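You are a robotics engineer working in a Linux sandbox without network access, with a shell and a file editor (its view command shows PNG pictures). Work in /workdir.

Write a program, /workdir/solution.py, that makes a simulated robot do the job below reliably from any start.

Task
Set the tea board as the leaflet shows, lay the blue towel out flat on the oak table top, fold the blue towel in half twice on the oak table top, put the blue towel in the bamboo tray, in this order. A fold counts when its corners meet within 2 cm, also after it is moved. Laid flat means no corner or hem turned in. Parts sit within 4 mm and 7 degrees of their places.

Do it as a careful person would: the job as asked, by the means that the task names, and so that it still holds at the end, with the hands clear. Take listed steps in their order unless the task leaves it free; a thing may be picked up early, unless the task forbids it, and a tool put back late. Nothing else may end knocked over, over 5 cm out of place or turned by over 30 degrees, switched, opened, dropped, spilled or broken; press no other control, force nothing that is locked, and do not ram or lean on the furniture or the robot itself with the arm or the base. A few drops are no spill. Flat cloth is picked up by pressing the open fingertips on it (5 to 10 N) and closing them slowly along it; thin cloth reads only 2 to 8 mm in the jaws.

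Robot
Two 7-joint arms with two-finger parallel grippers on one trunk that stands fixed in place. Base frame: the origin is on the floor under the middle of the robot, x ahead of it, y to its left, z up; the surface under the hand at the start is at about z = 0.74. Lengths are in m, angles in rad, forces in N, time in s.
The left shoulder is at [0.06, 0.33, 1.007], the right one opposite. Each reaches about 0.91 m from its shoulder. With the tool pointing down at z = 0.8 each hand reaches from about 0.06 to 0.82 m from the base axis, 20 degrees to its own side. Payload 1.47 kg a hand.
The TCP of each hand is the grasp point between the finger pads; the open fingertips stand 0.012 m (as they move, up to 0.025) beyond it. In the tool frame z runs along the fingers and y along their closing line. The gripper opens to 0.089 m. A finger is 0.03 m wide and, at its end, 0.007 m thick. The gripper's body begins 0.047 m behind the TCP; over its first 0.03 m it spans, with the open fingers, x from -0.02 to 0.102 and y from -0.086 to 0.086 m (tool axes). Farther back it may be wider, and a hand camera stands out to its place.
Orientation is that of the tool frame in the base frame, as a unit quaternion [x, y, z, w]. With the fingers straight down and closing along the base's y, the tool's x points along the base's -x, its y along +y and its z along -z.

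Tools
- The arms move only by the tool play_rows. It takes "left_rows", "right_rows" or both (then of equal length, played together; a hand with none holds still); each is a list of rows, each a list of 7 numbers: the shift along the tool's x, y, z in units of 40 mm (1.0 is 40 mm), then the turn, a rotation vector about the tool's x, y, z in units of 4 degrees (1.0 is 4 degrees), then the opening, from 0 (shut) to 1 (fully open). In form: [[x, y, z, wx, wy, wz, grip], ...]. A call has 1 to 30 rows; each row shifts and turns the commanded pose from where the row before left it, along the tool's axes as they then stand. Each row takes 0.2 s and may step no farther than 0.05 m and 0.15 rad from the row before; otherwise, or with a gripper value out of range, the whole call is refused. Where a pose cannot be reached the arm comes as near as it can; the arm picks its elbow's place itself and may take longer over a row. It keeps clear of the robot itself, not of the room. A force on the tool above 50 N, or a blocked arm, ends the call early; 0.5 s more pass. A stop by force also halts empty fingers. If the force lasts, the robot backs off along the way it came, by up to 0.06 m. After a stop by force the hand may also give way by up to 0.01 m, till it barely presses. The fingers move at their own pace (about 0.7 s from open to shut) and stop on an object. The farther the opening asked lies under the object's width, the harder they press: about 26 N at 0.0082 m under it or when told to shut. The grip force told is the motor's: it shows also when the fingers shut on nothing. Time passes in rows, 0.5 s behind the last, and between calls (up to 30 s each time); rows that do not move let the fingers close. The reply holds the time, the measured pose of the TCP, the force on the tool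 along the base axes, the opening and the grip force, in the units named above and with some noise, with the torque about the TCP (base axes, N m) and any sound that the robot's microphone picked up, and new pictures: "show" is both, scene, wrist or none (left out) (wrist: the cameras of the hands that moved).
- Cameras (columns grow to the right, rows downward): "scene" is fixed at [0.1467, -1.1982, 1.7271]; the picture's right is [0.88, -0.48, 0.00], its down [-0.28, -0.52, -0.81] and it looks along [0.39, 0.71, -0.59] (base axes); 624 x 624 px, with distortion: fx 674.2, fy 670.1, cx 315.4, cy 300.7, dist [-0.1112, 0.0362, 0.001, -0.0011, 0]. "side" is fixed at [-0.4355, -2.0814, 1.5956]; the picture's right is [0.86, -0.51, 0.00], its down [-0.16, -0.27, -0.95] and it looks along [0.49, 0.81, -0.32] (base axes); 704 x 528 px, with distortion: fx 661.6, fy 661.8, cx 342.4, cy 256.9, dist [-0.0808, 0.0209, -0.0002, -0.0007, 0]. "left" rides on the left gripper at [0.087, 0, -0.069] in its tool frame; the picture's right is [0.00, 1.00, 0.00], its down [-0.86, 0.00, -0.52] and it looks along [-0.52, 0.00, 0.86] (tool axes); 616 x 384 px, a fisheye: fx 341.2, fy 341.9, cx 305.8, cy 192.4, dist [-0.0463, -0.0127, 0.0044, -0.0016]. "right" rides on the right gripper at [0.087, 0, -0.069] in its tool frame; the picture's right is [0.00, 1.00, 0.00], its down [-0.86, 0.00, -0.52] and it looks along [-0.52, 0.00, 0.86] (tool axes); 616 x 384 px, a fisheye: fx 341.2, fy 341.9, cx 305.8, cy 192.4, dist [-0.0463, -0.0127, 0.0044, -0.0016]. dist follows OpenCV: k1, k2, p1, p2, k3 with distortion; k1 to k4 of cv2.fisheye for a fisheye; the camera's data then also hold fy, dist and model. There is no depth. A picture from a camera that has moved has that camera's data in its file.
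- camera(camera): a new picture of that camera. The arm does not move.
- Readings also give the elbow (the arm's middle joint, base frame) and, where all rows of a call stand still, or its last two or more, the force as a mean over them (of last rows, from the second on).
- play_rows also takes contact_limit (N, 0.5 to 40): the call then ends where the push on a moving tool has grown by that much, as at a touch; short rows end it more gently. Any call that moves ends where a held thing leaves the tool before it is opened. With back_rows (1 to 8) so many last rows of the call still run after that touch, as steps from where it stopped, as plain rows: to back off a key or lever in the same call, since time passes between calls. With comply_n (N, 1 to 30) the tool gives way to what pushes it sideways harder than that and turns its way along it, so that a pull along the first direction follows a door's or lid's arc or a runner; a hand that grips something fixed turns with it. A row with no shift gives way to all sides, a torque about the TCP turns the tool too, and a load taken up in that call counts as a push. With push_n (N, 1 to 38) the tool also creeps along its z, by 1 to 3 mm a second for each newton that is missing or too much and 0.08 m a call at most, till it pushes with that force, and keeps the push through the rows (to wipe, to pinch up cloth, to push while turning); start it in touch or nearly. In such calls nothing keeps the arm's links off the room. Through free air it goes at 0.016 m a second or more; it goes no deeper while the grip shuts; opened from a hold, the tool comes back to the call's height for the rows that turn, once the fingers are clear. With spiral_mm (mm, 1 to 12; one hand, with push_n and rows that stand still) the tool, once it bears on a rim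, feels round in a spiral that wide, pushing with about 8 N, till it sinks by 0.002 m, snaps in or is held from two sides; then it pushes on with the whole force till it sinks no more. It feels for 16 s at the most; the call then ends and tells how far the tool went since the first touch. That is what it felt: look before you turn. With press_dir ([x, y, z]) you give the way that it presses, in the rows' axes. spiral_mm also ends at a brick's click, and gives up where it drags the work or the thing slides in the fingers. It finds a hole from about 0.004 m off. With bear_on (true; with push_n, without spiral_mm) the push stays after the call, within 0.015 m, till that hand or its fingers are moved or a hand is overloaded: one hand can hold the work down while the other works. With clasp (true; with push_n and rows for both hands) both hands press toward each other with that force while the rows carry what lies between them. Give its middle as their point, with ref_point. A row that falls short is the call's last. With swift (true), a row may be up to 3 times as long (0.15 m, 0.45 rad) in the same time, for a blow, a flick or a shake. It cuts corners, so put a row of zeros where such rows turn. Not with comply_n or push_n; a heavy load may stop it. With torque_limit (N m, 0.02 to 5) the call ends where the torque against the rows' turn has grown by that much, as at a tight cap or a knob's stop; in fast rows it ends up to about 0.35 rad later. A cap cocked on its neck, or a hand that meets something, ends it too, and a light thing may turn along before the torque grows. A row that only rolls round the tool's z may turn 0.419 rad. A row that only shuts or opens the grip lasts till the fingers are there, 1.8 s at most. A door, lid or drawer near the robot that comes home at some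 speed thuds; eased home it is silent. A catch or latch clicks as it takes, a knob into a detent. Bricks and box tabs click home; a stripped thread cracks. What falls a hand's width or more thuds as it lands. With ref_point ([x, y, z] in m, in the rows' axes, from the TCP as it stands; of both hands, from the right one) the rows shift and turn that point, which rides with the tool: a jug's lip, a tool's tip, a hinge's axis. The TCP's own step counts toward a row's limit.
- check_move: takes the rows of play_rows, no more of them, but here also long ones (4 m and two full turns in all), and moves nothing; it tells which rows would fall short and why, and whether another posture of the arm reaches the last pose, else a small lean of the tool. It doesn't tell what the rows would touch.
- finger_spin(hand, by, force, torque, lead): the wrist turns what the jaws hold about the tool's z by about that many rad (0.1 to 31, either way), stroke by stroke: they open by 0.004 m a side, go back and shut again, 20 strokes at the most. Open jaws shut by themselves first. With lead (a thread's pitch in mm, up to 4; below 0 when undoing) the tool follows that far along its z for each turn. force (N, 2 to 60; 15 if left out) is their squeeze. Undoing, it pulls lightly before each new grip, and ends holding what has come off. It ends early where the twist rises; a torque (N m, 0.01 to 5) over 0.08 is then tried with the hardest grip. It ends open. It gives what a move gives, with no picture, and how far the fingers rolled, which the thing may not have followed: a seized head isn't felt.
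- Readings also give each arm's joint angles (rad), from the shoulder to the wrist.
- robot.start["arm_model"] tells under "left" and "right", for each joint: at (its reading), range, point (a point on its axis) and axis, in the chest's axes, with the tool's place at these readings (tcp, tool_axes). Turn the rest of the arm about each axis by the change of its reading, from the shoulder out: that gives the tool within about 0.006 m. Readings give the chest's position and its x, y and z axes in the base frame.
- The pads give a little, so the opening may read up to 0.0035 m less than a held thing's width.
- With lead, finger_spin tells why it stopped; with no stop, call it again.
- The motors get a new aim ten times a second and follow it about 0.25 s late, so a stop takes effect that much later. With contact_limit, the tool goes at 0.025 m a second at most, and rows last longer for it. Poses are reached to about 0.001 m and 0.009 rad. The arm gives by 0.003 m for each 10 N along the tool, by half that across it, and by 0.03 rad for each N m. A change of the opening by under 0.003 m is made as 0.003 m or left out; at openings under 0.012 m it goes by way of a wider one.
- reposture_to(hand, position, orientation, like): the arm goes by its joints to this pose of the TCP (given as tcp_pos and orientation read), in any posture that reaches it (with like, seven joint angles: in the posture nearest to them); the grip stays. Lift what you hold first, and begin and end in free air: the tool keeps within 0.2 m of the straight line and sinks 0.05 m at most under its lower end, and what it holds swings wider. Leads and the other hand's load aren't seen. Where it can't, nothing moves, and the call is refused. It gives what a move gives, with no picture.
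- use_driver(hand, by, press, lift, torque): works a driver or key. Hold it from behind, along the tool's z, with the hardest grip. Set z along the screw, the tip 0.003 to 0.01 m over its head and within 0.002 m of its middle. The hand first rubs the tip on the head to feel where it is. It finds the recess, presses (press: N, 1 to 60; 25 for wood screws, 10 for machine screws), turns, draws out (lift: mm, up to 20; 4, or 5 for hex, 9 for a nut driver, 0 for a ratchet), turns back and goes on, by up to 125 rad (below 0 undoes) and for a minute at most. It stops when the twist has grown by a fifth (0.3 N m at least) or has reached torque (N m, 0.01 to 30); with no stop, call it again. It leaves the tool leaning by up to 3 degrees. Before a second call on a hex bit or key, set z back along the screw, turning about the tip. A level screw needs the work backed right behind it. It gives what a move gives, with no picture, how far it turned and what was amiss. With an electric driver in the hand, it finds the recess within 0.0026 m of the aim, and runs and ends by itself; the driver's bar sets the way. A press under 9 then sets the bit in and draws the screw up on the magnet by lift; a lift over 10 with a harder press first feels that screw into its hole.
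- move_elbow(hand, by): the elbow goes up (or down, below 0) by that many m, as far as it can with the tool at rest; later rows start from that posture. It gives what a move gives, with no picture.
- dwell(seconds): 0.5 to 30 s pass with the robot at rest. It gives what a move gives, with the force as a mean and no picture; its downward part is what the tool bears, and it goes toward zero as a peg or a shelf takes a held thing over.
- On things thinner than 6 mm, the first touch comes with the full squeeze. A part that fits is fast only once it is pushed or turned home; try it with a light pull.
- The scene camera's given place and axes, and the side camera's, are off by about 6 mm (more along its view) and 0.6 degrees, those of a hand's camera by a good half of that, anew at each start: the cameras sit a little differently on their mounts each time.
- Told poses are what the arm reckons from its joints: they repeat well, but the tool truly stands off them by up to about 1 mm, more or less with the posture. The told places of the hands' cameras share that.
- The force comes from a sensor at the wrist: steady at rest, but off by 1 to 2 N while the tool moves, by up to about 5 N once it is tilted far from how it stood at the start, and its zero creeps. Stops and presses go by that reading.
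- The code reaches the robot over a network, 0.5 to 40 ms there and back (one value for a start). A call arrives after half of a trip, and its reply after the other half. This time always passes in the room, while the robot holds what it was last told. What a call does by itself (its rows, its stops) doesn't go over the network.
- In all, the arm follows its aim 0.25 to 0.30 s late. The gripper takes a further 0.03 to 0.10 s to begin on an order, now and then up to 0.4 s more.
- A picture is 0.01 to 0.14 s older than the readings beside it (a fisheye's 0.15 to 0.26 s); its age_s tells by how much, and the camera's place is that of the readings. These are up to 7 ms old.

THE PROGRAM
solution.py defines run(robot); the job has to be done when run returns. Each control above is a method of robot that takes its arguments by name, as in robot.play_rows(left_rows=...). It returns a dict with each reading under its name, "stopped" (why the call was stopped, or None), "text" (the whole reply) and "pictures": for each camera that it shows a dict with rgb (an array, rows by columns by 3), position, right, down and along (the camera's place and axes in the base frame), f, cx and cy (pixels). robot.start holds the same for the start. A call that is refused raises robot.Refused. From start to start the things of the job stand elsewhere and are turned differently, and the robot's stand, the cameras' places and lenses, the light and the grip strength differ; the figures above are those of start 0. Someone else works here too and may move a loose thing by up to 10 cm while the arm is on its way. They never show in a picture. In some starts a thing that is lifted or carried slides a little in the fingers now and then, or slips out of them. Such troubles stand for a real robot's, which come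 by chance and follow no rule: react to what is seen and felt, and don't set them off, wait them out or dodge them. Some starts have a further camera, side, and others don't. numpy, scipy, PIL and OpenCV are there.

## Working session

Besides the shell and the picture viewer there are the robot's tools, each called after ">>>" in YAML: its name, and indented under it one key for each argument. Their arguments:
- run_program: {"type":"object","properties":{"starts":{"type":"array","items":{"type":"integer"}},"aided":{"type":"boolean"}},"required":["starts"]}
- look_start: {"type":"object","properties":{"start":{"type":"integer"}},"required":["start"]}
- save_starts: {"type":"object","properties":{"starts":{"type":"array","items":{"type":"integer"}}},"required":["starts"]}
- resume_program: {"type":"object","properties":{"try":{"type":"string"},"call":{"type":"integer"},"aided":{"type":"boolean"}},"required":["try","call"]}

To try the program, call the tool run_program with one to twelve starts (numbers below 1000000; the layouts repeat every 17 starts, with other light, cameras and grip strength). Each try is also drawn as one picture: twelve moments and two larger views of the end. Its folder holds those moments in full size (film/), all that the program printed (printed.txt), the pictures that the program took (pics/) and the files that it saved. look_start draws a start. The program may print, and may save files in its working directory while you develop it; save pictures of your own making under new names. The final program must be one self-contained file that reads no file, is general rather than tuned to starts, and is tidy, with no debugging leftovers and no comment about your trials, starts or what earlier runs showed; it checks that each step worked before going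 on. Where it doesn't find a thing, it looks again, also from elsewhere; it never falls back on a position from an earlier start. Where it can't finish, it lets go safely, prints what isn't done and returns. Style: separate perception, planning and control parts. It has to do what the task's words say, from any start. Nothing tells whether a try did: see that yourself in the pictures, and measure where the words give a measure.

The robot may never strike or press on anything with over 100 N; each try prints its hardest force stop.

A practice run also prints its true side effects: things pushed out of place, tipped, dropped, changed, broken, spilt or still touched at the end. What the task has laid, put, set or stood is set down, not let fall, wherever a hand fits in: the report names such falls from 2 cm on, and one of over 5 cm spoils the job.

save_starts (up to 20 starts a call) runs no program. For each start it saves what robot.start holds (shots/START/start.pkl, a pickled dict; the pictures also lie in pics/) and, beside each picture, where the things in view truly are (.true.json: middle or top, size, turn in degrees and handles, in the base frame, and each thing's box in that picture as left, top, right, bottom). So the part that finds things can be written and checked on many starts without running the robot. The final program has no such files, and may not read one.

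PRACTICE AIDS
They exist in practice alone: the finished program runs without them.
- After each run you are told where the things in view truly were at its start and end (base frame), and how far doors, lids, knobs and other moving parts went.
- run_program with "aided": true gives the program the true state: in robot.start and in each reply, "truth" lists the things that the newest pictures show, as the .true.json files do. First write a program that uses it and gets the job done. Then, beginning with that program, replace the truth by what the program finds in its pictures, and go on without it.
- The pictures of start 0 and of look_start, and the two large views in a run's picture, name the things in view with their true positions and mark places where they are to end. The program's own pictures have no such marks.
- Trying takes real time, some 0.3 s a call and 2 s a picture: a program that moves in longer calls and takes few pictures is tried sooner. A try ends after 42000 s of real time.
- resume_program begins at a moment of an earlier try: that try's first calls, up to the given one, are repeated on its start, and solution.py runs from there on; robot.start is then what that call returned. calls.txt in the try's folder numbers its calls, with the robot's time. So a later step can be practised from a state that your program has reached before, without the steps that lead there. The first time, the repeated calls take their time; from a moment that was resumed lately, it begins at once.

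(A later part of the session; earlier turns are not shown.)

```bash
cd /workdir; ls; wc -l parts/*.py dev/*.py
```

```text
build.sh
dev
parts
pics
runs
shots
solution.py
start0
    15 parts/00_head.py
    87 parts/10_geometry.py
    72 parts/20_view.py
   262 parts/22_tea_sight.py
    68 parts/24_table_sight.py
    61 parts/25_tray_sight.py
   136 parts/26_cloth_sight.py
   151 parts/40_plan.py
   297 parts/44_cloth_plan.py
   126 parts/50_control.py
    61 parts/60_station.py
   295 parts/70_tea.py
    79 parts/75_cloth_hands.py
   143 parts/80_towel.py
    24 dev/ana13.py
    31 dev/base0.py
    23 dev/cam.py
    36 dev/cfeat.py
    10 dev/close.py
    25 dev/dbg.py
    37 dev/exp1.py
    10 dev/exp2.py
    25 dev/exp3.py
    41 dev/exp4.py
   179 dev/exp5.py
   240 dev/exp6.py
    33 dev/exp7.py
    20 dev/hems.py
    19 dev/kites.py
    38 dev/lib.py
    69 dev/mock.py
    13 dev/mont.py
    13 dev/moves.py
    31 dev/plancheck.py
    38 dev/states.py
    16 dev/tr.py
    75 dev/wrap.py
  2899 total
```

```bash
cd /workdir; cat parts/00_head.py parts/10_geometry.py parts/20_view.py parts/24_table_sight.py parts/25_tray_sight.py
```

```text
"""Set the tea board, then spread the towel, fold it twice and put it in the tray.

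The file has four parts: geometry, perception (pictures -> places), planning
(places -> poses) and control (poses -> motion), followed by the job itself.
Lengths are in metres, angles in radians, places in the robot's base frame.
"""
import itertools
import math
from dataclasses import dataclass, field, replace

import cv2
import numpy as np
from scipy import ndimage, optimize
from scipy.spatial.transform import Rotation


# ---------------------------------------------------------------- geometry

TOOL_DOWN = np.diag([-1.0, 1.0, -1.0])
CAMERA_IN_TOOL = np.array([0.087, 0.0, -0.069])
CAMERA_TILT = 0.543                 # between the hand camera's axis and the fingers
CAMERA_AXES = np.array([[0.0, 1.0, 0.0], [-math.cos(CAMERA_TILT), 0.0, -math.sin(CAMERA_TILT)],
                        [-math.sin(CAMERA_TILT), 0.0, math.cos(CAMERA_TILT)]])      # right, down, along
MAX_OPENING = 0.089
SHOULDER = {"left": np.array([0.06, 0.33, 1.007]), "right": np.array([0.06, -0.33, 1.007])}
OTHER = {"left": "right", "right": "left"}
UP = np.array([0.0, 0.0, 1.0])


def norm(v):
    return float(np.linalg.norm(v))


def unit(v):
    return np.asarray(v, float) / max(norm(v), 1e-9)


def heading(angle):
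    return np.array([math.cos(angle), math.sin(angle)])


def angle_of(v):
    return math.atan2(v[1], v[0])


def left_of(v):
    return np.array([-v[1], v[0]])


def wrap(angle, period=2 * math.pi):
    return (angle + period / 2) % period - period / 2


def turned(points, angle):
    c, s = math.cos(angle), math.sin(angle)
    return np.asarray(points, float) @ np.array([[c, s], [-s, c]])


def at(xy, z):
    """Points of the plane, lifted to the height z."""
    xy = np.asarray(xy, float)[..., :2]
    return np.concatenate([xy, np.broadcast_to(z, xy.shape[:-1])[..., None]], -1)


@dataclass
class Pose:
    """A tool pose. With no lean the fingers point down; yaw is not wrapped.

    At yaw 0 the jaws close along y and the camera is on the robot's side.
    lean is the way that the fingers swing out, its length the angle.
    """
    p: np.ndarray
    yaw: float
    lean: np.ndarray = field(default_factory=lambda: np.zeros(2))

    @property
    def axes(self):
        swing = Rotation.from_rotvec([self.lean[1], -self.lean[0], 0.0])
        return (swing * Rotation.from_euler("z", self.yaw)).as_matrix() @ TOOL_DOWN

    @staticmethod
    def from_axes(p, axes, yaw_near):
        lean = unit(axes[:2, 2]) * math.acos(np.clip(-axes[2, 2], -1, 1))
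        twist = Pose(p, 0.0, lean).axes.T @ axes
        yaw = -math.atan2(twist[1, 0], twist[0, 0])
        return Pose(np.array(p, float), yaw_near + wrap(yaw - yaw_near), lean)

    def toward(self, other, t):
        return Pose(self.p + t * (other.p - self.p), self.yaw + t * (other.yaw - self.yaw),
                    self.lean + t * (other.lean - self.lean))

    def at_height(self, z):
        return replace(self, p=at(self.p, z))

    def shifted(self, by):
        return replace(self, p=self.p + by)


def finger_reach(opening):
    """How far the fingertips stand beyond the TCP; they swing out as they close."""
    return float(np.interp(opening, [0.0, 0.03, 0.05, 0.07, MAX_OPENING], [0.025, 0.0248, 0.0228, 0.0185, 0.012]))


# ---------------------------------------------------------------- perception: pictures

class View:
    """One picture of a hand camera, with its lens model and colours relative to the oak."""

    def __init__(self, picture, pose, opening, mount):
        self.told_axes, self.told_place = CAMERA_AXES @ pose.axes.T, pose.p + pose.axes @ CAMERA_IN_TOOL
        self.focal = np.array([picture["f"], picture.get("fy", picture["f"])])
        self.middle = np.array([picture["cx"], picture["cy"]])
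        self.lens = np.array(picture["dist"], float)
        self.remount(mount)
        self.rgb = np.asarray(picture["rgb"], np.float32)
        self.clear = self._clear_of_fingers(opening)
        logs = np.log(cv2.GaussianBlur(self.rgb, (0, 0), 0.6) + 6)
        tones = np.dstack([logs[..., 1], logs[..., 0] - logs[..., 1], logs[..., 1] - logs[..., 2]])
        self.tones = (tones - self._oak_tone(tones)).astype(np.float32)

    def remount(self, mount):
        """Corrects the told place by a shift and a turn along the camera's own axes."""
        self.place = self.told_place + mount[:3] @ self.told_axes
        self.axes = Rotation.from_rotvec(mount[3:]).as_matrix() @ self.told_axes

    def project(self, points):
        return self._through_lens((np.asarray(points, float) - self.place) @ self.axes.T)

    def sample(self, points, image=None):
        """The tones (lightness, red over green, green over blue) at points, and which are in view."""
        pixels = self.project(points).astype(np.float32)
        shape = pixels.shape[:-1]
        grid = pixels.reshape(-1, shape[-1] if shape else 1, 2)
        image = self.tones if image is None else image
        values = cv2.remap(image, grid, None, cv2.INTER_LINEAR, borderMode=cv2.BORDER_REPLICATE)
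        seen = cv2.remap(self.clear, grid, None, cv2.INTER_NEAREST)
        return values.reshape(shape + image.shape[2:]), seen.reshape(shape) > 0

    def slide_to(self, points, z):
        """Moves points along their lines of sight to the height z."""
        rays = np.asarray(points, float) - self.place
        return self.place + rays * ((z - self.place[2]) / rays[..., 2])[..., None]

    def _through_lens(self, q):
        r = np.maximum(np.hypot(q[..., 0], q[..., 1]), 1e-9)
        angle = np.minimum(np.arctan2(r, q[..., 2]), 1.4)
        bent = angle * np.polyval([*self.lens[3::-1], 1.0], angle * angle)
        return q[..., :2] * (bent / r)[..., None] * self.focal + self.middle

    def _clear_of_fingers(self, opening):
        height, width = self.rgb.shape[:2]
        clear = np.zeros((height, width), np.uint8)
        clear[2:-2, 2:-2] = 1
        rows, columns = np.mgrid[:height, :width]
        clear[np.hypot(columns - self.middle[0], rows - self.middle[1]) > 335] = 0
        tip = finger_reach(opening)
        for side in (-1, 1):
            for thick, low, high in ((0.009, tip + 0.002, tip - 0.03), (0.013, tip - 0.012, tip - 0.04),
                                     (0.03, tip - 0.032, tip - 0.07)):
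                corners = np.array(list(itertools.product(
                    (-0.017, 0.018), side * (opening / 2 + np.array([-0.002, thick])), (low, high))))
                pixels = self._through_lens((corners - CAMERA_IN_TOOL) @ CAMERA_AXES.T)
                cv2.fillConvexPoly(clear, cv2.convexHull(np.round(pixels).astype(np.int32)), 0)
        return clear

    def _oak_tone(self, tones):
        """The commonest strongly yellow-brown tone of the picture."""
        usable = tones[self.clear > 0][::7]
        warm = usable[(usable[:, 1] + usable[:, 2] > 0.3) & (usable[:, 2] > 0.5 * usable[:, 1])
                      & (usable[:, 1] > 0)]
        warm = warm if len(warm) > 100 else usable
        warm = warm[warm[:, 0] >= np.percentile(warm[:, 0], 30)]
        return np.median(warm[warm[:, 2] >= np.percentile(warm[:, 2], 30)], axis=0)


# ---------------------------------------------------------------- perception: the table

MAP_LOW, MAP_HIGH, MAP_STEP = (0.1, -0.8), (1.05, 0.8), 0.005
MAP_GRID = plane_grid(MAP_LOW, MAP_HIGH, MAP_STEP)


def map_cells(points):
    cells = np.round((np.asarray(points)[..., :2] - MAP_LOW) / MAP_STEP).astype(int)
    return tuple(np.moveaxis(np.clip(cells, 0, np.array(MAP_GRID.shape[:2]) - 1), -1, 0))


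def biggest_patch(mask):
    labels, count = ndimage.label(mask)
    return labels == 1 + np.argmax(np.bincount(labels.ravel())[1:]) if count else mask


class TableMap:
    """Where bare table top has been seen, and where something else."""

    def __init__(self):
        self.top = np.zeros(MAP_GRID.shape[:2], bool)
        self.seen = np.zeros_like(self.top)

    def add(self, view, z):
        tones, seen = view.sample(at(MAP_GRID, z))
        seen &= np.linalg.norm(MAP_GRID - view.place[:2], axis=-1) < 1.3 * (view.place[2] - z)
        self.top |= biggest_patch(ndimage.binary_opening((is_oak(tones) > 0.5) & seen, np.ones((3, 3))))
        self.seen |= seen

    def add_under(self, points):
        """Counts in the table under something that stands on it."""
        covered = np.zeros_like(self.top)
        covered[map_cells(points)] = True
        self.top |= ndimage.binary_dilation(covered, np.ones((5, 5)))

    def surface(self):
        """The table top with the gaps closed that things on it leave."""
        padded = np.pad(biggest_patch(self.top), 12)
        closed = ndimage.binary_closing(padded, np.ones((21, 21)))
        return ndimage.binary_fill_holes(closed)[12:-12, 12:-12]

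    def backdrop(self, z):
        """Points of what leans at the far side of the table: the leaflet, or the wall."""
        surface, points = self.surface(), []
        rises = np.arange(0.0, 0.28, 0.015)
        for j in range(0, surface.shape[1], 2):
            on = np.flatnonzero(surface[:, j])
            if len(on) < 30:
                continue
            ends = np.flatnonzero(~surface[:, j] & self.seen[:, j] & (np.arange(len(surface)) > on[29]))
            if len(ends):
                points.append(at(MAP_GRID[ends[0], j] + rises[:, None] * [0.48, 0.0], z + rises))
        return np.vstack(points) if points else np.zeros((0, 3))


def towel_points(views, z):
    """Points over the towel, as high as a crumpled one may stand."""
    blue, bare = np.zeros(MAP_GRID.shape[:2], bool), np.zeros(MAP_GRID.shape[:2], bool)
    for view in views:
        tones, seen = view.sample(at(MAP_GRID, z + 0.01))
        blue |= seen & (is_blue(tones) > 0.5)
        bare |= seen & (is_oak(tones) > 0.5)
    cloth = ndimage.binary_closing(blue & ~bare, np.ones((3, 3)))
    cloth = biggest_patch(ndimage.binary_opening(cloth, np.ones((3, 3))))
    heights = np.minimum(0.06, 0.01 + 2.0 * MAP_STEP * ndimage.distance_transform_edt(cloth))
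    return at(MAP_GRID[cloth], z + heights[cloth])


# ---------------------------------------------------------------- perception: the tray

TRAY_HALF, TRAY_RIM, TRAY_FLOOR = 0.1, 0.022, 0.005


@dataclass
class Tray:
    middle: np.ndarray
    yaw: float
    quality: float = 0.0

    def rim(self, count=30):
        """Points along the middle of the rim, and the ways out from them."""
        outs = np.repeat(turned(spokes(4), self.yaw), count, axis=0)
        along = np.tile(np.linspace(-1, 1, count), 4)[:, None] * turned(outs, math.pi / 2)
        return self.middle + TRAY_HALF * (outs + along), outs

    def beyond(self, points):
        """How far points lie outside the rim; negative inside."""
        return np.max(abs(turned(np.asarray(points)[..., :2] - self.middle, -self.yaw)), -1) - TRAY_HALF


def rim_contrast(view, points, outs, z):
    """How much lighter wood is at points than beside them, where a wall would face the camera."""
    toward = np.sign(np.sum((view.place[:2] - points) * outs, -1, keepdims=True))
    (top, seen), (wall, seen_too) = (view.sample(at(points + toward * outs * by, z + TRAY_RIM)) for by in (0.0, 0.0055))
    wooden = (np.minimum(top[..., 2], wall[..., 2]) > -0.14) & (np.maximum(top[..., 1], wall[..., 1]) < 0.11)
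    usable = seen & seen_too & (np.minimum(top[..., 2], wall[..., 2]) > -0.3)
    return np.tanh((top[..., 0] - wall[..., 0]) / 0.15) * (wooden & usable), usable


def fit_tray(view, tray, z, least=30):
    """Measures a tray near where it was; its quality is the share of the rim in view that fits."""
    def contrast(values):
        return rim_contrast(view, *Tray(values[:2], values[2]).rim(), z)

    guess = np.array([*tray.middle, tray.yaw])
    values = optimize.minimize(lambda v: 50 * norm((v - guess) * [1, 1, 0.1]) - contrast(v)[0].sum(), guess, method="Nelder-Mead",
                               options={"initial_simplex": guess + np.vstack([np.zeros(3), np.diag([0.003, 0.003, 0.02])]),
                                        "xatol": 2e-4, "fatol": 0.05}).x
    found, usable = contrast(values)
    return Tray(values[:2], values[2], float(np.sum(found > 0.25) / max(usable.sum(), least)))


def find_tray(view, z):
    """The tray, if most of it is in the picture."""
    step = 0.003
    grid = plane_grid(view.place[:2] - 0.55, view.place[:2] + 0.55, step)
    patch = plane_grid((-0.141, -0.141), (0.142, 0.142), step)
    candidates = []
    for yaw in np.radians(np.arange(-45, 45, 3.75)):
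        score = 0.0
        for out in turned(np.eye(2), yaw):
            lines = (abs(abs(patch @ out) - TRAY_HALF) < 0.6 * step) & (abs(patch @ left_of(out)) < TRAY_HALF)
            contrast = rim_contrast(view, grid, out, z)[0].astype(np.float32)
            score = score + cv2.filter2D(contrast, -1, (lines / lines.sum()).astype(np.float32), borderType=cv2.BORDER_CONSTANT)
        i, j = np.unravel_index(np.argmax(score), score.shape)
        candidates.append(Tray(grid[i, j], yaw, score[i, j] / 2))
    best = fit_tray(view, max(candidates, key=lambda tray: tray.quality), z, 85)
    return best if best.quality > 0.75 else None
```

```bash
cd /workdir; cat parts/26_cloth_sight.py parts/40_plan.py
```

```text
# ---------------------------------------------------------------- perception: the towel

SIDE = 0.292


@dataclass
class Corner:
    """Where two straight stretches of the outline meet; sides are their ways from there."""
    index: int
    point: np.ndarray
    sides: np.ndarray
    missing: float          # how far the cloth stays short of the point
    chance: float           # that it is one of the towel's own four


class Cloth:
    """The towel as one picture shows it, mapped onto the plane of the table."""

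    STEP = 0.0015
    PACE = 0.002            # between the points of the outline

    def __init__(self, view, z, near):
        self.low = np.asarray(near[:2]) - 0.36
        self.grid = plane_grid(self.low, self.low + 0.72, self.STEP)
        self.tones, self.seen = view.sample(at(self.grid, z + 0.002))
        blue = ndimage.binary_opening(self.seen & (self.tones[..., 2] < -0.6), np.ones((2, 2)))
        pale = self.seen & (self.tones[..., 2] < -0.25) & (ndimage.distance_transform_edt(~blue) * self.STEP < 0.012)
        self.mask = ndimage.binary_fill_holes(biggest_patch(ndimage.binary_opening(pale, np.ones((3, 3)))))
        self.area = self.mask.sum() * self.STEP ** 2
        self.found = self.area > 0.003
        self.whole = self.found and bool(self.seen[ndimage.binary_dilation(self.mask, np.ones((5, 5)))].all())
        self.middle = self.grid[self.mask].mean(0) if self.found else np.asarray(near[:2])
        if self.found:
            self.red = self.tones[..., 0] + self.tones[..., 1]
            inside = ndimage.distance_transform_edt(self.mask) * self.STEP > 0.0095
            self.slopes = [ndimage.gaussian_filter(self.red, 1.0, order=order) * inside for order in ((1, 0), (0, 1))]
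            self.outline = self._outline()
            self.along = self._chords(-7, 7)
            self.inward = turned(self.along, math.pi / 2)
            self.hem, self.level = self._look_inward()
            self.corners = self._corners()

    def at(self, image, points):
        cells = (np.asarray(points) - self.low) / self.STEP
        return ndimage.map_coordinates(image, np.moveaxis(cells, -1, 0), order=1, mode="nearest")

    def stretch(self, first, last):
        """The indices of the outline from first to last, counterclockwise."""
        return np.arange(first, first + (last - first) % len(self.outline) + 1) % len(self.outline)

    def bends(self, reach):
        """How far the outline turns to the left at each point, judged over reach points to either side."""
        before, after = self._chords(-reach, 0), self._chords(0, reach)
        return wrap(np.arctan2(after[:, 1], after[:, 0]) - np.arctan2(before[:, 1], before[:, 0]))

    def _chords(self, first, last):
        chords = np.roll(self.outline, -last, 0) - np.roll(self.outline, -first, 0)
        return chords / np.maximum(np.linalg.norm(chords, axis=1, keepdims=True), 1e-9)

    def _outline(self):
        """Evenly spaced points round the cloth, counterclockwise."""
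        line = max(cv2.findContours(self.mask.astype(np.uint8), cv2.RETR_EXTERNAL, cv2.CHAIN_APPROX_NONE)[0], key=len)
        line = ndimage.gaussian_filter1d(self.low + line[:, 0, ::-1] * self.STEP, 1.0, axis=0, mode="wrap")
        line = np.vstack([line, line[:1]])
        run = np.append(0, np.cumsum(np.linalg.norm(np.diff(line, axis=0), axis=1)))
        marks = np.arange(0, run[-1], self.PACE)
        return np.stack([np.interp(marks, run, line[:, k]) for k in (0, 1)], -1)

    def _look_inward(self):
        """How much each point of the outline looks like a hem, and how level the cloth lies there.

        The stripes meet a hem squarely and keep a check's width from it; at a fold they don't.
        Level cloth is of a deeper blue than sloping cloth.
        """
        points = self.outline[:, None] + np.linspace(0.011, 0.034, 9)[:, None] * self.inward[:, None]
        across = sum(self.at(slope, points) * self.inward[:, k:k + 1] for k, slope in enumerate(self.slopes))
        crossings = ndimage.uniform_filter1d((across ** 2).mean(1), 21, mode="wrap")
        depth = ndimage.minimum_filter(ndimage.uniform_filter(self.tones[..., 1] + self.tones[..., 2], 3), 5)
        deepest = np.percentile(depth[self.mask], 10)
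        level = np.clip(1 - (self.at(depth, points) - deepest) / 0.35, 0, 1).mean(1)
        return 1 / (1 + (crossings / 0.002) ** 2), ndimage.uniform_filter1d(level, 15, mode="wrap")

    def _corners(self):
        bends, count, corners = self.bends(16), len(self.outline), []
        for i in np.flatnonzero((bends == ndimage.maximum_filter1d(bends, 25, mode="wrap")) & (bends > 0.95)):
            arms = [self.outline[(i + sign * np.arange(6, 23)) % count] for sign in (1, -1)]
            sides = np.array([unit(arm[-5:].mean(0) - arm[:5].mean(0)) for arm in arms])
            angle = math.atan2(sides[1] @ left_of(sides[0]), sides[0] @ sides[1])
            if 0.4 < angle < 2.2:
                first, second = arms[0].mean(0), arms[1].mean(0)
                point = first + sides[0] * np.linalg.solve(sides.T, second - first)[0]
                missing = np.linalg.norm(self.outline - point, axis=1).min()
                corners.append(Corner(int(i), point, sides, missing, self._chance(point, sides, angle, missing)))
        return corners

    def _chance(self, point, sides, angle, missing):
        """The towel's own corners are square and sharp, stick far out, and are plain blue up to
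        the first stripe."""
        patch = point + plane_grid((0, 0), (0.057, 0.057), 0.002) @ sides
        red = self.at(self.red, patch)
        stripe = max(line[21:28].max() - line[6:17].max() for line in (red[:, 5:17].mean(1), red[5:17].mean(0)))
        pattern = np.hypot(*(self.at(slope, patch[5:16, 5:16]) for slope in self.slopes)).mean()
        out = norm(point - self.middle) / np.linalg.norm(self.outline - self.middle, axis=1).max()
        odds = (2.3 * stripe - 1.3 * math.log(pattern + 0.005) - 190 * missing - 2.1 * abs(angle - math.pi / 2)
                + 3.9 * out - 6.8)
        return 1 / (1 + math.exp(-odds))

    def box(self):
        """The corners of the smallest rectangle round the cloth, counterclockwise."""
        box = cv2.boxPoints(cv2.minAreaRect((self.outline * 1000).astype(np.float32))).astype(float) / 1000
        return box if (box[2] - box[1]) @ left_of(box[1] - box[0]) > 0 else box[::-1]

    def four_corners(self):
        """The corners that lie at those of the box, or None if one is missing."""
        found = [min(self.corners, key=lambda corner: norm(corner.point - place), default=None) for place in self.box()]
        fits = all(corner and norm(corner.point - place) < 0.03 for corner, place in zip(found, self.box()))
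        return found if fits else None

    def is_flat(self):
        corners = self.four_corners()
        if not (self.whole and corners) or self.area < 0.95 * SIDE ** 2:
            return False
        points = np.array([corner.point for corner in corners])
        sides = np.linalg.norm(points - np.roll(points, 1, 0), axis=1)
        return sides.min() > SIDE - 0.014 and max(corner.missing for corner in corners) < 0.0055

    def moved(self, view, place, z):
        """How far the outline near a place lies from where a closer view shows it."""
        near = np.linalg.norm(self.outline - place, axis=1) < 0.045
        offsets = np.arange(-0.03, 0.0301, 0.001)
        tones, seen = view.sample(at(self.outline[near, None] + offsets[:, None] * self.inward[near, None], z + 0.002))
        cloth = tones[..., 2] < -0.25
        wrong = np.sum((cloth != (offsets > 0)) & seen & (abs(offsets) < 0.021), 1) * 0.001
        return float(np.percentile(wrong, 60)) if near.any() else 0.0

# ---------------------------------------------------------------- planning: room for the hand

def body_points(thing):
    """Points on a part's outside."""
    kind, rim = thing.kind, spokes(20)
    if kind is POT:
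        line = np.vstack([SPOUT_LINE + [0.004, 0.003], (HANDLE_LINE + [0.004, 0.003]) * [-1, 1]])
        levels = ((0.035, 0.012), (0.043, 0.025), (0.041, 0.042), (0.032, 0.064), (0.015, 0.064))
        extra = [at(line[:, :1] * heading(thing.spout), line[:, 1])]
    elif kind is LID:
        levels, extra = ((0.029, 0.009), (0.018, 0.015), (0.007, 0.032)), []
    else:
        levels = [(kind.radius, kind.height * share) for share in (0.4, 0.7, 1.0)] + [(0.012, kind.height)]
        extra = []
    return thing.foot + np.vstack([at(rim * radius, z) for radius, z in levels] + extra)


def board_points(board):
    local = plane_grid(-BOARD_SIZE / 2, BOARD_SIZE / 2 + 0.001, 0.01295).reshape(-1, 2)
    rings = [board.point(seat + spokes(20) * outer, RING_TOP) for seat, _, outer in RINGS]
    return np.vstack([board.point(local)] + rings)


def hand_boxes(opening):
    """The hand as boxes (low and high corner) in the tool's frame, for its side toward +y."""
    tip, half = finger_reach(opening), opening / 2
    return np.array([[[-0.015, half, tip - 0.014], [0.015, half + 0.007, tip]],
                     [[-0.015, half, tip - 0.036], [0.015, half + 0.011, tip - 0.014]],
                     [[-0.018, half, -0.047], [0.018, half + 0.03, tip - 0.036]],
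                     [[-0.02, 0.0, -0.08], [0.04, max(0.06, half + 0.042), -0.047]],
                     [[0.04, 0.0, -0.12], [0.112, 0.027, -0.047]],
                     [[-0.07, 0.0, -0.26], [0.06, 0.06, -0.08]]])


def hand_room(pose, opening, clutter):
    """The least distance between the hand and any of the points."""
    local = (clutter[np.linalg.norm(clutter[:, :2] - pose.p[:2], axis=1) < 0.22] - pose.p) @ pose.axes
    local[:, 1] = abs(local[:, 1])
    boxes = hand_boxes(opening)
    outside = np.maximum(boxes[:, 0] - local[:, None], local[:, None] - boxes[:, 1])
    gaps = np.linalg.norm(np.maximum(outside, 0), axis=-1) + np.minimum(outside.max(-1), 0)
    return float(gaps.min(initial=0.1))


def yaw_range(hand, place):
    """The yaws that the last joint allows with some to spare, over a place."""
    bearing = angle_of(place[:2] - SHOULDER[hand][:2])
    return (bearing - 6.0, bearing - 0.2) if hand == "right" else (bearing + 0.2, bearing + 6.0)


def allowed_yaw(hand, place, wish):
    return float(np.clip(wish, *yaw_range(hand, place)))


def easy_posture(hand, pose):
    """Rough joint angles for a pose, with the elbow up and no joint near its end."""
    bearing, stretch = angle_of(pose.p[:2] - SHOULDER[hand][:2]), arm_stretch(hand, pose)
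    mirror = 1 if hand == "right" else -1
    return [mirror * bearing, 3.6 * stretch - 1.5, 0.0, 3.6 - 3.7 * stretch, 0.0, 1.2,
            float(np.clip(mirror * (bearing - pose.yaw) - math.pi, -2.9, 2.9))]


def arm_stretch(hand, pose):
    """How far the wrist is from the shoulder; the arm is straight at about 0.65."""
    along = pose.axes[:, 2]
    flange = pose.p - 0.247 * along - SHOULDER[hand]
    return norm(flange - 0.076 * unit(flange - (flange @ along) * along))


def looking_at(target, distance, yaw, tilt=CAMERA_TILT):
    """The pose from which the camera has the target in its middle; with the full tilt, from above."""
    pose = Pose(np.zeros(3), yaw, -heading(yaw) * tilt)
    return replace(pose, p=target - pose.axes @ (distance * CAMERA_AXES[2] + CAMERA_IN_TOOL))


# ---------------------------------------------------------------- planning: moving a part

def approach_opening(kind):
    return min(MAX_OPENING, kind.grip_width + (0.02 if kind is LID else 0.012))


def holding(kind, foot, yaw):
    return Pose(foot + UP * (kind.grip_height + finger_reach(kind.grip_width)), yaw)


def plan_grip(hand, thing, seat, spout, clutter, yaw_now):
    """The yaws at which to take a part and to set it on its seat."""
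    kind, opening = thing.kind, approach_opening(thing.kind)

    def options(foot, yaws):
        low, high = yaw_range(hand, foot)
        return [(yaw, min(0.012, hand_room(holding(kind, foot, yaw), opening, clutter)))
                for yaw in yaws if low <= yaw <= high]

    if kind is POT:
        askew = np.radians([0, -12, 12, -24, 24, -36, 36])
        yaws = (np.arange(-3, 4)[:, None] * math.pi + askew).ravel()
        pairs = [(a, b) for a in options(thing.foot, wrap(thing.spout) + yaws) for b in options(seat, wrap(spout) + yaws)
                 if abs(wrap((b[0] - a[0]) - (spout - thing.spout))) < 0.01]
    else:
        yaws = np.radians(np.arange(-400, 401, 10))
        pairs = itertools.product(options(thing.foot, yaws), options(seat, yaws))

    def merit(pair):
        (take, room), (put, room_after) = pair
        askew = abs(wrap(take - thing.spout, math.pi)) if kind is POT else 0.0
        return (2000 * min(room, room_after) + 500 * (room + room_after) - 20 * askew
                - abs(put - take) - 0.7 * abs(take - yaw_now))

    (take, _), (put, _) = max(pairs, key=merit)
    return take, put


def plan_carry(start, end, radius, clutter, surface):
    """A way for a part's foot that keeps low: over the table, and round things rather than over them."""
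    def height(a, b):
        span = b[:2] - a[:2]
        share = np.clip((clutter[:, :2] - a[:2]) @ span / max(span @ span, 1e-9), 0, 1)
        near = np.linalg.norm(clutter[:, :2] - a[:2] - share[:, None] * span, axis=1) < radius
        return max(start[2], clutter[near, 2].max(initial=0.0)) + 0.011

    def cost(way):
        legs = list(zip(way, way[1:]))
        return sum(norm(b[:2] - a[:2]) * (0.012 + height(a, b) - start[2]) for a, b in legs) + 0.0005 * len(legs)

    inland = ndimage.binary_erosion(surface, np.ones((17, 17)))[::5, ::5]
    stops = MAP_GRID[::5, ::5][inland]
    detour = np.linalg.norm(stops - start[:2], axis=1) + np.linalg.norm(stops - end[:2], axis=1)
    stops = stops[detour < norm(end[:2] - start[:2]) + 0.2]
    way = min([[start, end]] + [[start, at(stop, 0.0), end] for stop in stops], key=cost)
    heights = [height(a, b) for a, b in zip(way, way[1:])]
    heights[-1] = max(heights[-1], end[2])
    points = []
    for a, b, z in zip(way, way[1:], heights):
        points += [at(a, z), at(b, z)]
    return points


def keep_clear(poses, opening, clutter):
    """Raises the level legs of a way until the hand has room all along them."""
    for i, (a, b) in enumerate(zip(poses, poses[1:])):
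        if norm((b.p - a.p)[:2]) < 0.01:
            continue
        for _ in range(8):
            if all(hand_room(a.toward(b, t), opening, clutter) > 0.004 for t in np.linspace(0, 1, 16)):
                break
            a, b = a.shifted(0.01 * UP), b.shifted(0.01 * UP)
        poses[i], poses[i + 1] = a, b
    return poses
```

```bash
cd /workdir; cat parts/44_cloth_plan.py
```

```text
# ---------------------------------------------------------------- planning: handling the towel

TIP = finger_reach(0.0)
EASY_STRETCH, FULL_STRETCH = 0.6, 0.635


@dataclass
class Hold:
    """A pinch on the towel's edge: one fingertip lands on bare table, the other depth inside.
    The hand leans a little, so that the one on the table bears too."""
    point: np.ndarray
    inward: float
    depth: float = 0.036
    tilt: float = 0.03

    @property
    def opening(self):
        return self.depth + 0.012

    def pose(self, yaw, z):
        middle = self.point + heading(self.inward) * (self.depth - self.opening / 2)
        pose = Pose(at(middle, z), yaw, heading(self.inward) * self.tilt)
        return pose.shifted(-finger_reach(self.opening) * pose.axes[:, 2])


@dataclass
class Lay:
    """A place for cloth of some length, and the way along which the hands drag it there."""
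    middle: np.ndarray
    way: float
    length: float
    merit: float = 0.0

    SLIDE = 0.07

    def track(self):
        """The way of the fingertips, or of the point between them, with heights over the table."""
        last = self.length / 2 - 0.028
        first = last - self.length - self.SLIDE + 0.028
        stops = ((first, self.length + 0.005), (first + 0.05, self.length - 0.035), (last - 0.035, 0.035), (last, 0.014))
        return np.array([at(self.middle + ahead * heading(self.way), height) for ahead, height in stops])

    def across(self):
        """From the right hand to the left one."""
        side = left_of(heading(self.way))
        return side if side[1] > 0 else -side


@dataclass
class Grasp:
    """Holds for one hand or both, the yaws to take them at, and how far the hands turn afterward."""
    holds: dict
    yaws: dict
    turn: float
    merit: float


class Surroundings:
    """The bare table that the towel may lie on, and the things that the hands must keep clear of."""

    def __init__(self, surface, board, tray, clutter, z):
        self.z = z
        rim, outs = tray.rim(41)
        self.clutter = np.vstack([clutter] + [at(rim + side * 0.003 * outs, z + TRAY_RIM) for side in (-1, 1)])
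        on_board = np.all(abs(turned(MAP_GRID - board.middle[:2], -board.yaw)) < BOARD_SIZE / 2, -1)
        free = surface & ~on_board & (tray.beyond(MAP_GRID) > 0.003)
        self.room = (ndimage.distance_transform_edt(free) - ndimage.distance_transform_edt(~free) - 0.5) * MAP_STEP

    def room_at(self, points):
        """How far points are from anything but bare table."""
        return self.room[map_cells(points)]


def fingertips_at(hand, place, yaw, lean=(0.0, 0.0)):
    """The pose with the shut fingertips at a place, leaning outward if the arm needs that."""
    outward = unit(place[:2] - SHOULDER[hand][:2])
    for angle in np.arange(0.0, 1.2, 0.05):
        pose = Pose(place, yaw, np.asarray(lean) + outward * angle)
        pose = pose.shifted(-TIP * pose.axes[:, 2])
        if arm_stretch(hand, pose) < EASY_STRETCH + 0.03 * (place[2] < 0.8):
            break
    return pose


def hand_points(pose, opening):
    """Points all over a hand, as clutter for the other one."""
    shares = np.array(list(itertools.product((0, 0.5, 1), (0, 1), (0, 0.5, 1))))
    local = np.vstack([low + shares * (high - low) for low, high in hand_boxes(opening)])
    return pose.p + np.vstack([local, local * [1, -1, 1]]) @ pose.axes.T


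def arms_apart(places):
    """How far the right arm stays to the right of the left hand, and the left arm to the left of the right one."""
    gaps = []
    for hand, side in (("right", 1), ("left", -1)):
        arm, other = places[hand] - SHOULDER[hand][:2], places[OTHER[hand]] - SHOULDER[hand][:2]
        beyond = other @ unit(arm) > norm(arm)
        gaps.append(norm(other - arm) if beyond else side * other @ left_of(unit(arm)))
    return min(gaps)


def plan_lay(around, hands, length, ways):
    """The best place to lay a cloth that hangs from the hands, dragging it along one of the ways."""
    half, along = length / 2, np.linspace(0, 1, 7)[:, None]
    edge = np.array([[half, 0], [half, SIDE / 2], [-half, SIDE / 2], [-half, 0]] if len(hands) == 2 else
                    [[half, 0], [half, 0.03], [-0.3 * half, 0.11], [-half, 0.02]])
    shape = np.vstack([a + along * (b - a) for a, b in zip(edge, edge[1:])])
    shape = np.vstack([shape, shape * [1, -1], shape * [1, 0]])
    slid = shape[shape[:, 0] < -0.9 * half] - [Lay.SLIDE, 0.0]
    middles = MAP_GRID[::2][around.room[::2] > 0.09]
    lays = []
    for way in ways if len(middles) else ():
        room = np.hstack([around.room_at(middles[:, None] + turned(shape, way)),
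                          around.room_at(middles[:, None] + turned(slid, way)) + 0.045])
        merit = -10 * np.mean(np.maximum(0.05 - room, 0) ** 2, 1) / 0.05 - 4 * np.maximum(0.008 - room.min(1), 0)
        lay = Lay(np.zeros(2), way, length)
        for hand in SHOULDER:
            side = (SIDE / 2 if hand == "left" else -SIDE / 2) * lay.across() * (len(hands) == 2)
            for stop, limit in ((lay.track()[0], 0.66 - 0.5 * (length - SIDE)), (lay.track()[-1], 0.67)):
                reach = np.linalg.norm(middles + stop[:2] + side - SHOULDER[hand][:2], axis=1)
                merit -= (hand in hands) * np.maximum(reach - limit, 0.22 - reach).clip(0) + 0.01 * reach
        best = int(np.argmax(merit))
        lays.append(Lay(middles[best], way, length, merit[best] - 0.02 * abs(math.sin(way)) * (len(hands) == 2)))
    return max(lays, key=lambda lay: lay.merit, default=None)


def plan_grasp(holds, turn, ends, around, yaws_now, lean=(0.0, 0.0)):
    """The best yaws for holds, such that the hands still fit when they have turned by turn and
    stand with the lean at the places ends. The merit is the least room; None if there is none."""
    def options(hand):
        hold = holds[hand]
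        (low, high), (low_after, high_after) = yaw_range(hand, hold.point), yaw_range(hand, ends[hand])
        found = []
        for yaw in wrap(hold.inward + math.pi / 2, math.pi) + math.pi * np.arange(-3, 4):
            if low <= yaw <= high and low_after <= yaw + turn <= high_after:
                first, last = hold.pose(yaw, around.z), fingertips_at(hand, ends[hand], yaw + turn, lean)
                room = min(3 * hand_room(first, hold.opening, around.clutter) - 0.009,
                           3 * hand_room(last, 0.035, around.clutter) - 0.009, FULL_STRETCH - arm_stretch(hand, first))
                found.append((first, last, room))
        return found

    best = None
    for choice in itertools.product(*map(options, holds)):
        room = min(0.03, *(room for _, _, room in choice))
        if len(choice) == 2:
            opening = max(hold.opening for hold in holds.values())
            room = min(room, *(hand_room(choice[0][k], opening, hand_points(choice[1][k], opening)) - 0.012 for k in (0, 1)))
        yaws = {hand: first.yaw for hand, (first, _, _) in zip(holds, choice)}
        merit = room - 0.0005 * sum(abs(yaws[hand] - yaws_now[hand]) for hand in holds)
        if room > 0 and (best is None or merit > best.merit):
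            best = Grasp(holds, yaws, turn, merit)
    return best


# ---------------------------------------------------------------- planning: spreading the towel

def hold_at(cloth, index, depth):
    index %= len(cloth.outline)
    return Hold(cloth.outline[index], angle_of(cloth.inward[index]), depth)


def corner_holds(cloth, corner, side, depth):
    """Holds on one side of a corner (0 is the counterclockwise one), each with its worth."""
    for inset, worth in ((0.018, 1.0), (0.032, 0.8)):
        place = corner.point + (inset + 0.8 * corner.missing) * corner.sides[side]
        point = cloth.outline[np.argmin(np.linalg.norm(cloth.outline - place, axis=1))]
        yield Hold(point, angle_of(corner.sides[side]) + (math.pi / 2, -math.pi / 2)[side], depth), worth


def hold_pairs(cloth, depth):
    """Pairs of holds as (worth, hold, hold, whether both are at corners). Hung from the two ends
    of a hem the towel comes flat; from a corner and another place it shows that corner's neighbour."""
    def is_direct(first, last):
        way = cloth.stretch(first, last)
        return len(way) * cloth.PACE < 1.15 * norm(cloth.outline[way[0]] - cloth.outline[way[-1]]) + 0.02

    straight = np.exp(-(ndimage.maximum_filter1d(abs(cloth.bends(7)), 11, mode="wrap") / 0.7) ** 2)
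    for a, b in itertools.permutations(cloth.corners, 2):
        apart, direct = norm(a.point - b.point), is_direct(a.index, b.index)
        if 0.14 < apart < SIDE + 0.02:
            worth = a.chance * b.chance * (1.0 if direct else 0.55) * min(1.0, 0.2 + 3 * apart)
            for (first, x), (second, y) in itertools.product(corner_holds(cloth, a, 0, depth), corner_holds(cloth, b, 1, depth)):
                yield worth * x * y, first, second, direct and apart > SIDE - 0.04
    for corner, side in itertools.product(cloth.corners, (0, 1)):
        for index in range(0, len(cloth.outline), 6):
            ends = (corner.index, index) if side == 0 else (index, corner.index)
            way, apart = cloth.stretch(*ends), norm(cloth.outline[index] - corner.point)
            if 0.14 < apart < SIDE and len(way) < 0.55 * len(cloth.outline):
                on_hem = cloth.hem[way].mean() * cloth.hem[index] * is_direct(*ends)
                worth = (corner.chance * straight[index] * (0.08 + 0.14 * cloth.level[index] + 1.5 * apart * on_hem)
                         * min(1.0, 0.3 / (len(way) * cloth.PACE)))
                for first, x in corner_holds(cloth, corner, side, depth):
                    yield worth * x, first, hold_at(cloth, index, depth), False


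def plan_two_hand_spread(cloth, around, yaws_now, depth):
    """A grasp and a lay that drags the cloth after the hands without turning it over; or None."""
    lays, best, best_worth = {}, None, 0.02
    for worth, a, b, whole_hem in sorted(hold_pairs(cloth, depth), key=lambda pair: -pair[0])[:150]:
        for right, left in ((a, b), (b, a)):
            across = left.point - right.point
            if worth <= best_worth or unit(across)[1] < -0.35 or arms_apart({"left": left.point, "right": right.point}) < 0.13:
                continue
            way = 0.0 if (cloth.middle - right.point) @ left_of(across) > 0 else math.pi
            if (way, whole_hem) not in lays:
                lays[way, whole_hem] = plan_lay(around, list(SHOULDER), SIDE if whole_hem else SIDE + 0.04,
                                                way + np.radians(np.arange(-20, 21, 5)))
            lay = lays[way, whole_hem]
            if lay is None:
                continue
            half = at(lay.across() * (SIDE / 2 - 0.02), 0.0)
            ends = {"right": lay.track()[-1] + around.z * UP - half, "left": lay.track()[-1] + around.z * UP + half}
            turn = wrap(angle_of(lay.across()) - angle_of(across))
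            grasp = plan_grasp({"right": right, "left": left}, turn, ends, around, yaws_now)
            if grasp and worth * (0.85 + 5 * grasp.merit) * (1 - 0.1 * abs(turn)) > best_worth:
                best, best_worth = (grasp, lay), worth * (0.85 + 5 * grasp.merit) * (1 - 0.1 * abs(turn))
    return best


def plan_one_hand_spread(cloth, around, yaws_now, depth):
    """Like plan_two_hand_spread, for one hand: hung from one tip, all of the cloth comes loose."""
    holds = [(worth * (0.2 + corner.chance + max(0.0, corner.sides[0] @ corner.sides[1])), hold)
             for corner in cloth.corners for side in (0, 1) for hold, worth in corner_holds(cloth, corner, side, depth)]
    holds += [(0.1 * cloth.level[index], hold_at(cloth, index, depth)) for index in range(0, len(cloth.outline), 12)]
    lays = {hand: plan_lay(around, [hand], 1.3 * SIDE, np.radians(np.arange(0, 360, 15))) for hand in SHOULDER}
    for _, hold in sorted(holds, key=lambda entry: -entry[0]):
        plans = []
        for hand, lay in ((hand, lay) for hand, lay in lays.items() if lay):
            turn = wrap(lay.way - angle_of(hold.point - cloth.middle))
            for choice in (turn, turn - math.copysign(2 * math.pi, turn)):
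                grasp = plan_grasp({hand: hold}, choice, {hand: lay.track()[-1] + around.z * UP}, around, yaws_now)
                plans += [(grasp, lay)] if grasp else []
        if plans:
            return max(plans, key=lambda plan: plan[0].merit + plan[1].merit - 0.003 * abs(plan[0].turn))
    return None


# ---------------------------------------------------------------- planning: folding and stowing

@dataclass
class Fold:
    """A grasp on one edge, and where the fingertips bring it; they end leaning back over the cloth."""
    grasp: Grasp
    ends: dict
    way: np.ndarray
    lean: float

    ARCH = ((0.03, 0.03), (0.2, 0.075), (0.42, 0.105), (0.58, 0.1), (0.85, 0.048))

    def track(self, hand, start, z):
        """The fingertips' places and leans."""
        end = self.ends[hand]
        stops = [at(start[:2] + share * (end - start)[:2], z + height) for share, height in self.ARCH] + [end]
        return stops, [-self.way * self.lean * min(1.0, 1.2 * share) for share, _ in self.ARCH + ((1.0, 0.0),)]


def plan_fold(corners, shares, around, yaws_now, depth, short, lean, height):
    """The best way to lay one edge of a rectangle of cloth on the opposite one, so that a long
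    side is halved. The holds are at shares of the edge's length; None if no edge can be taken."""
    folds = []
    for i in range(4):
        a, b, c, d = np.roll(corners, -i, 0)
        way = unit(c + d - a - b)
        if norm(c + d - a - b) / 2 < 0.8 * SIDE:
            continue
        pairs = [(Hold(a + t * (b - a), angle_of(left_of(b - a)), depth), at(d + t * (c - d) - short * way, around.z + height))
                 for t in shares]
        for hands in itertools.permutations(SHOULDER, len(pairs)):
            holds, ends = (dict(zip(hands, column)) for column in zip(*pairs))
            if len(hands) == 2 and min(arms_apart({hand: hold.point for hand, hold in holds.items()}),
                                       arms_apart({hand: end[:2] for hand, end in ends.items()})) < 0.15:
                continue
            beyond = {hand: end + at(0.04 * way, 0.005) for hand, end in ends.items()}
            grasp = plan_grasp(holds, 0.0, beyond, around, yaws_now, -way * lean)
            if grasp:
                kept = min(-fingertips_at(hand, end, 0.0, -way * lean).lean @ way for hand, end in beyond.items())
                grasp.merit += 0.1 * (kept - lean) - 0.003 * way @ [1.0, 1.0]
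                folds.append(Fold(grasp, ends, way, lean))
    return max(folds, key=lambda fold: fold.grasp.merit, default=None)


def plan_stow(corners, spine, tray, around, yaws_now, depth):
    """A grasp on the folded towel's spine, the edge that faces the way spine, and the fingertips'
    way from there into the tray; None if there is none."""
    middle, edges = corners.mean(0), (corners + np.roll(corners, 1, 0)) / 2
    point = max(edges, key=lambda edge: edge @ spine)
    hold, half = Hold(point, angle_of(middle - point), depth, 0.06), norm(point - middle)
    plans = []
    for hand, way in itertools.product(SHOULDER, tray.yaw + np.arange(4) * math.pi / 2):
        stops = ((-half - 0.02, 2 * half + 0.035), (-half + 0.02, 2 * half - 0.01), (half - 0.05, 0.045), (half - 0.022, 0.026))
        track = [at(tray.middle + ahead * heading(way), around.z + up) for ahead, up in stops]
        grasp = plan_grasp({hand: hold}, wrap(way + math.pi - hold.inward), {hand: track[-1]}, around, yaws_now)
        if grasp and max(norm((stop - SHOULDER[hand])[:2]) for stop in track) < 0.66:
            lift = [at(point + 0.3 * (middle - point), around.z + 0.045), at(middle, track[0][2])]
            plans.append((grasp, lift + track))
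    return max(plans, key=lambda plan: 0.2 * plan[0].merit - 0.01 * abs(plan[0].turn), default=None)
```

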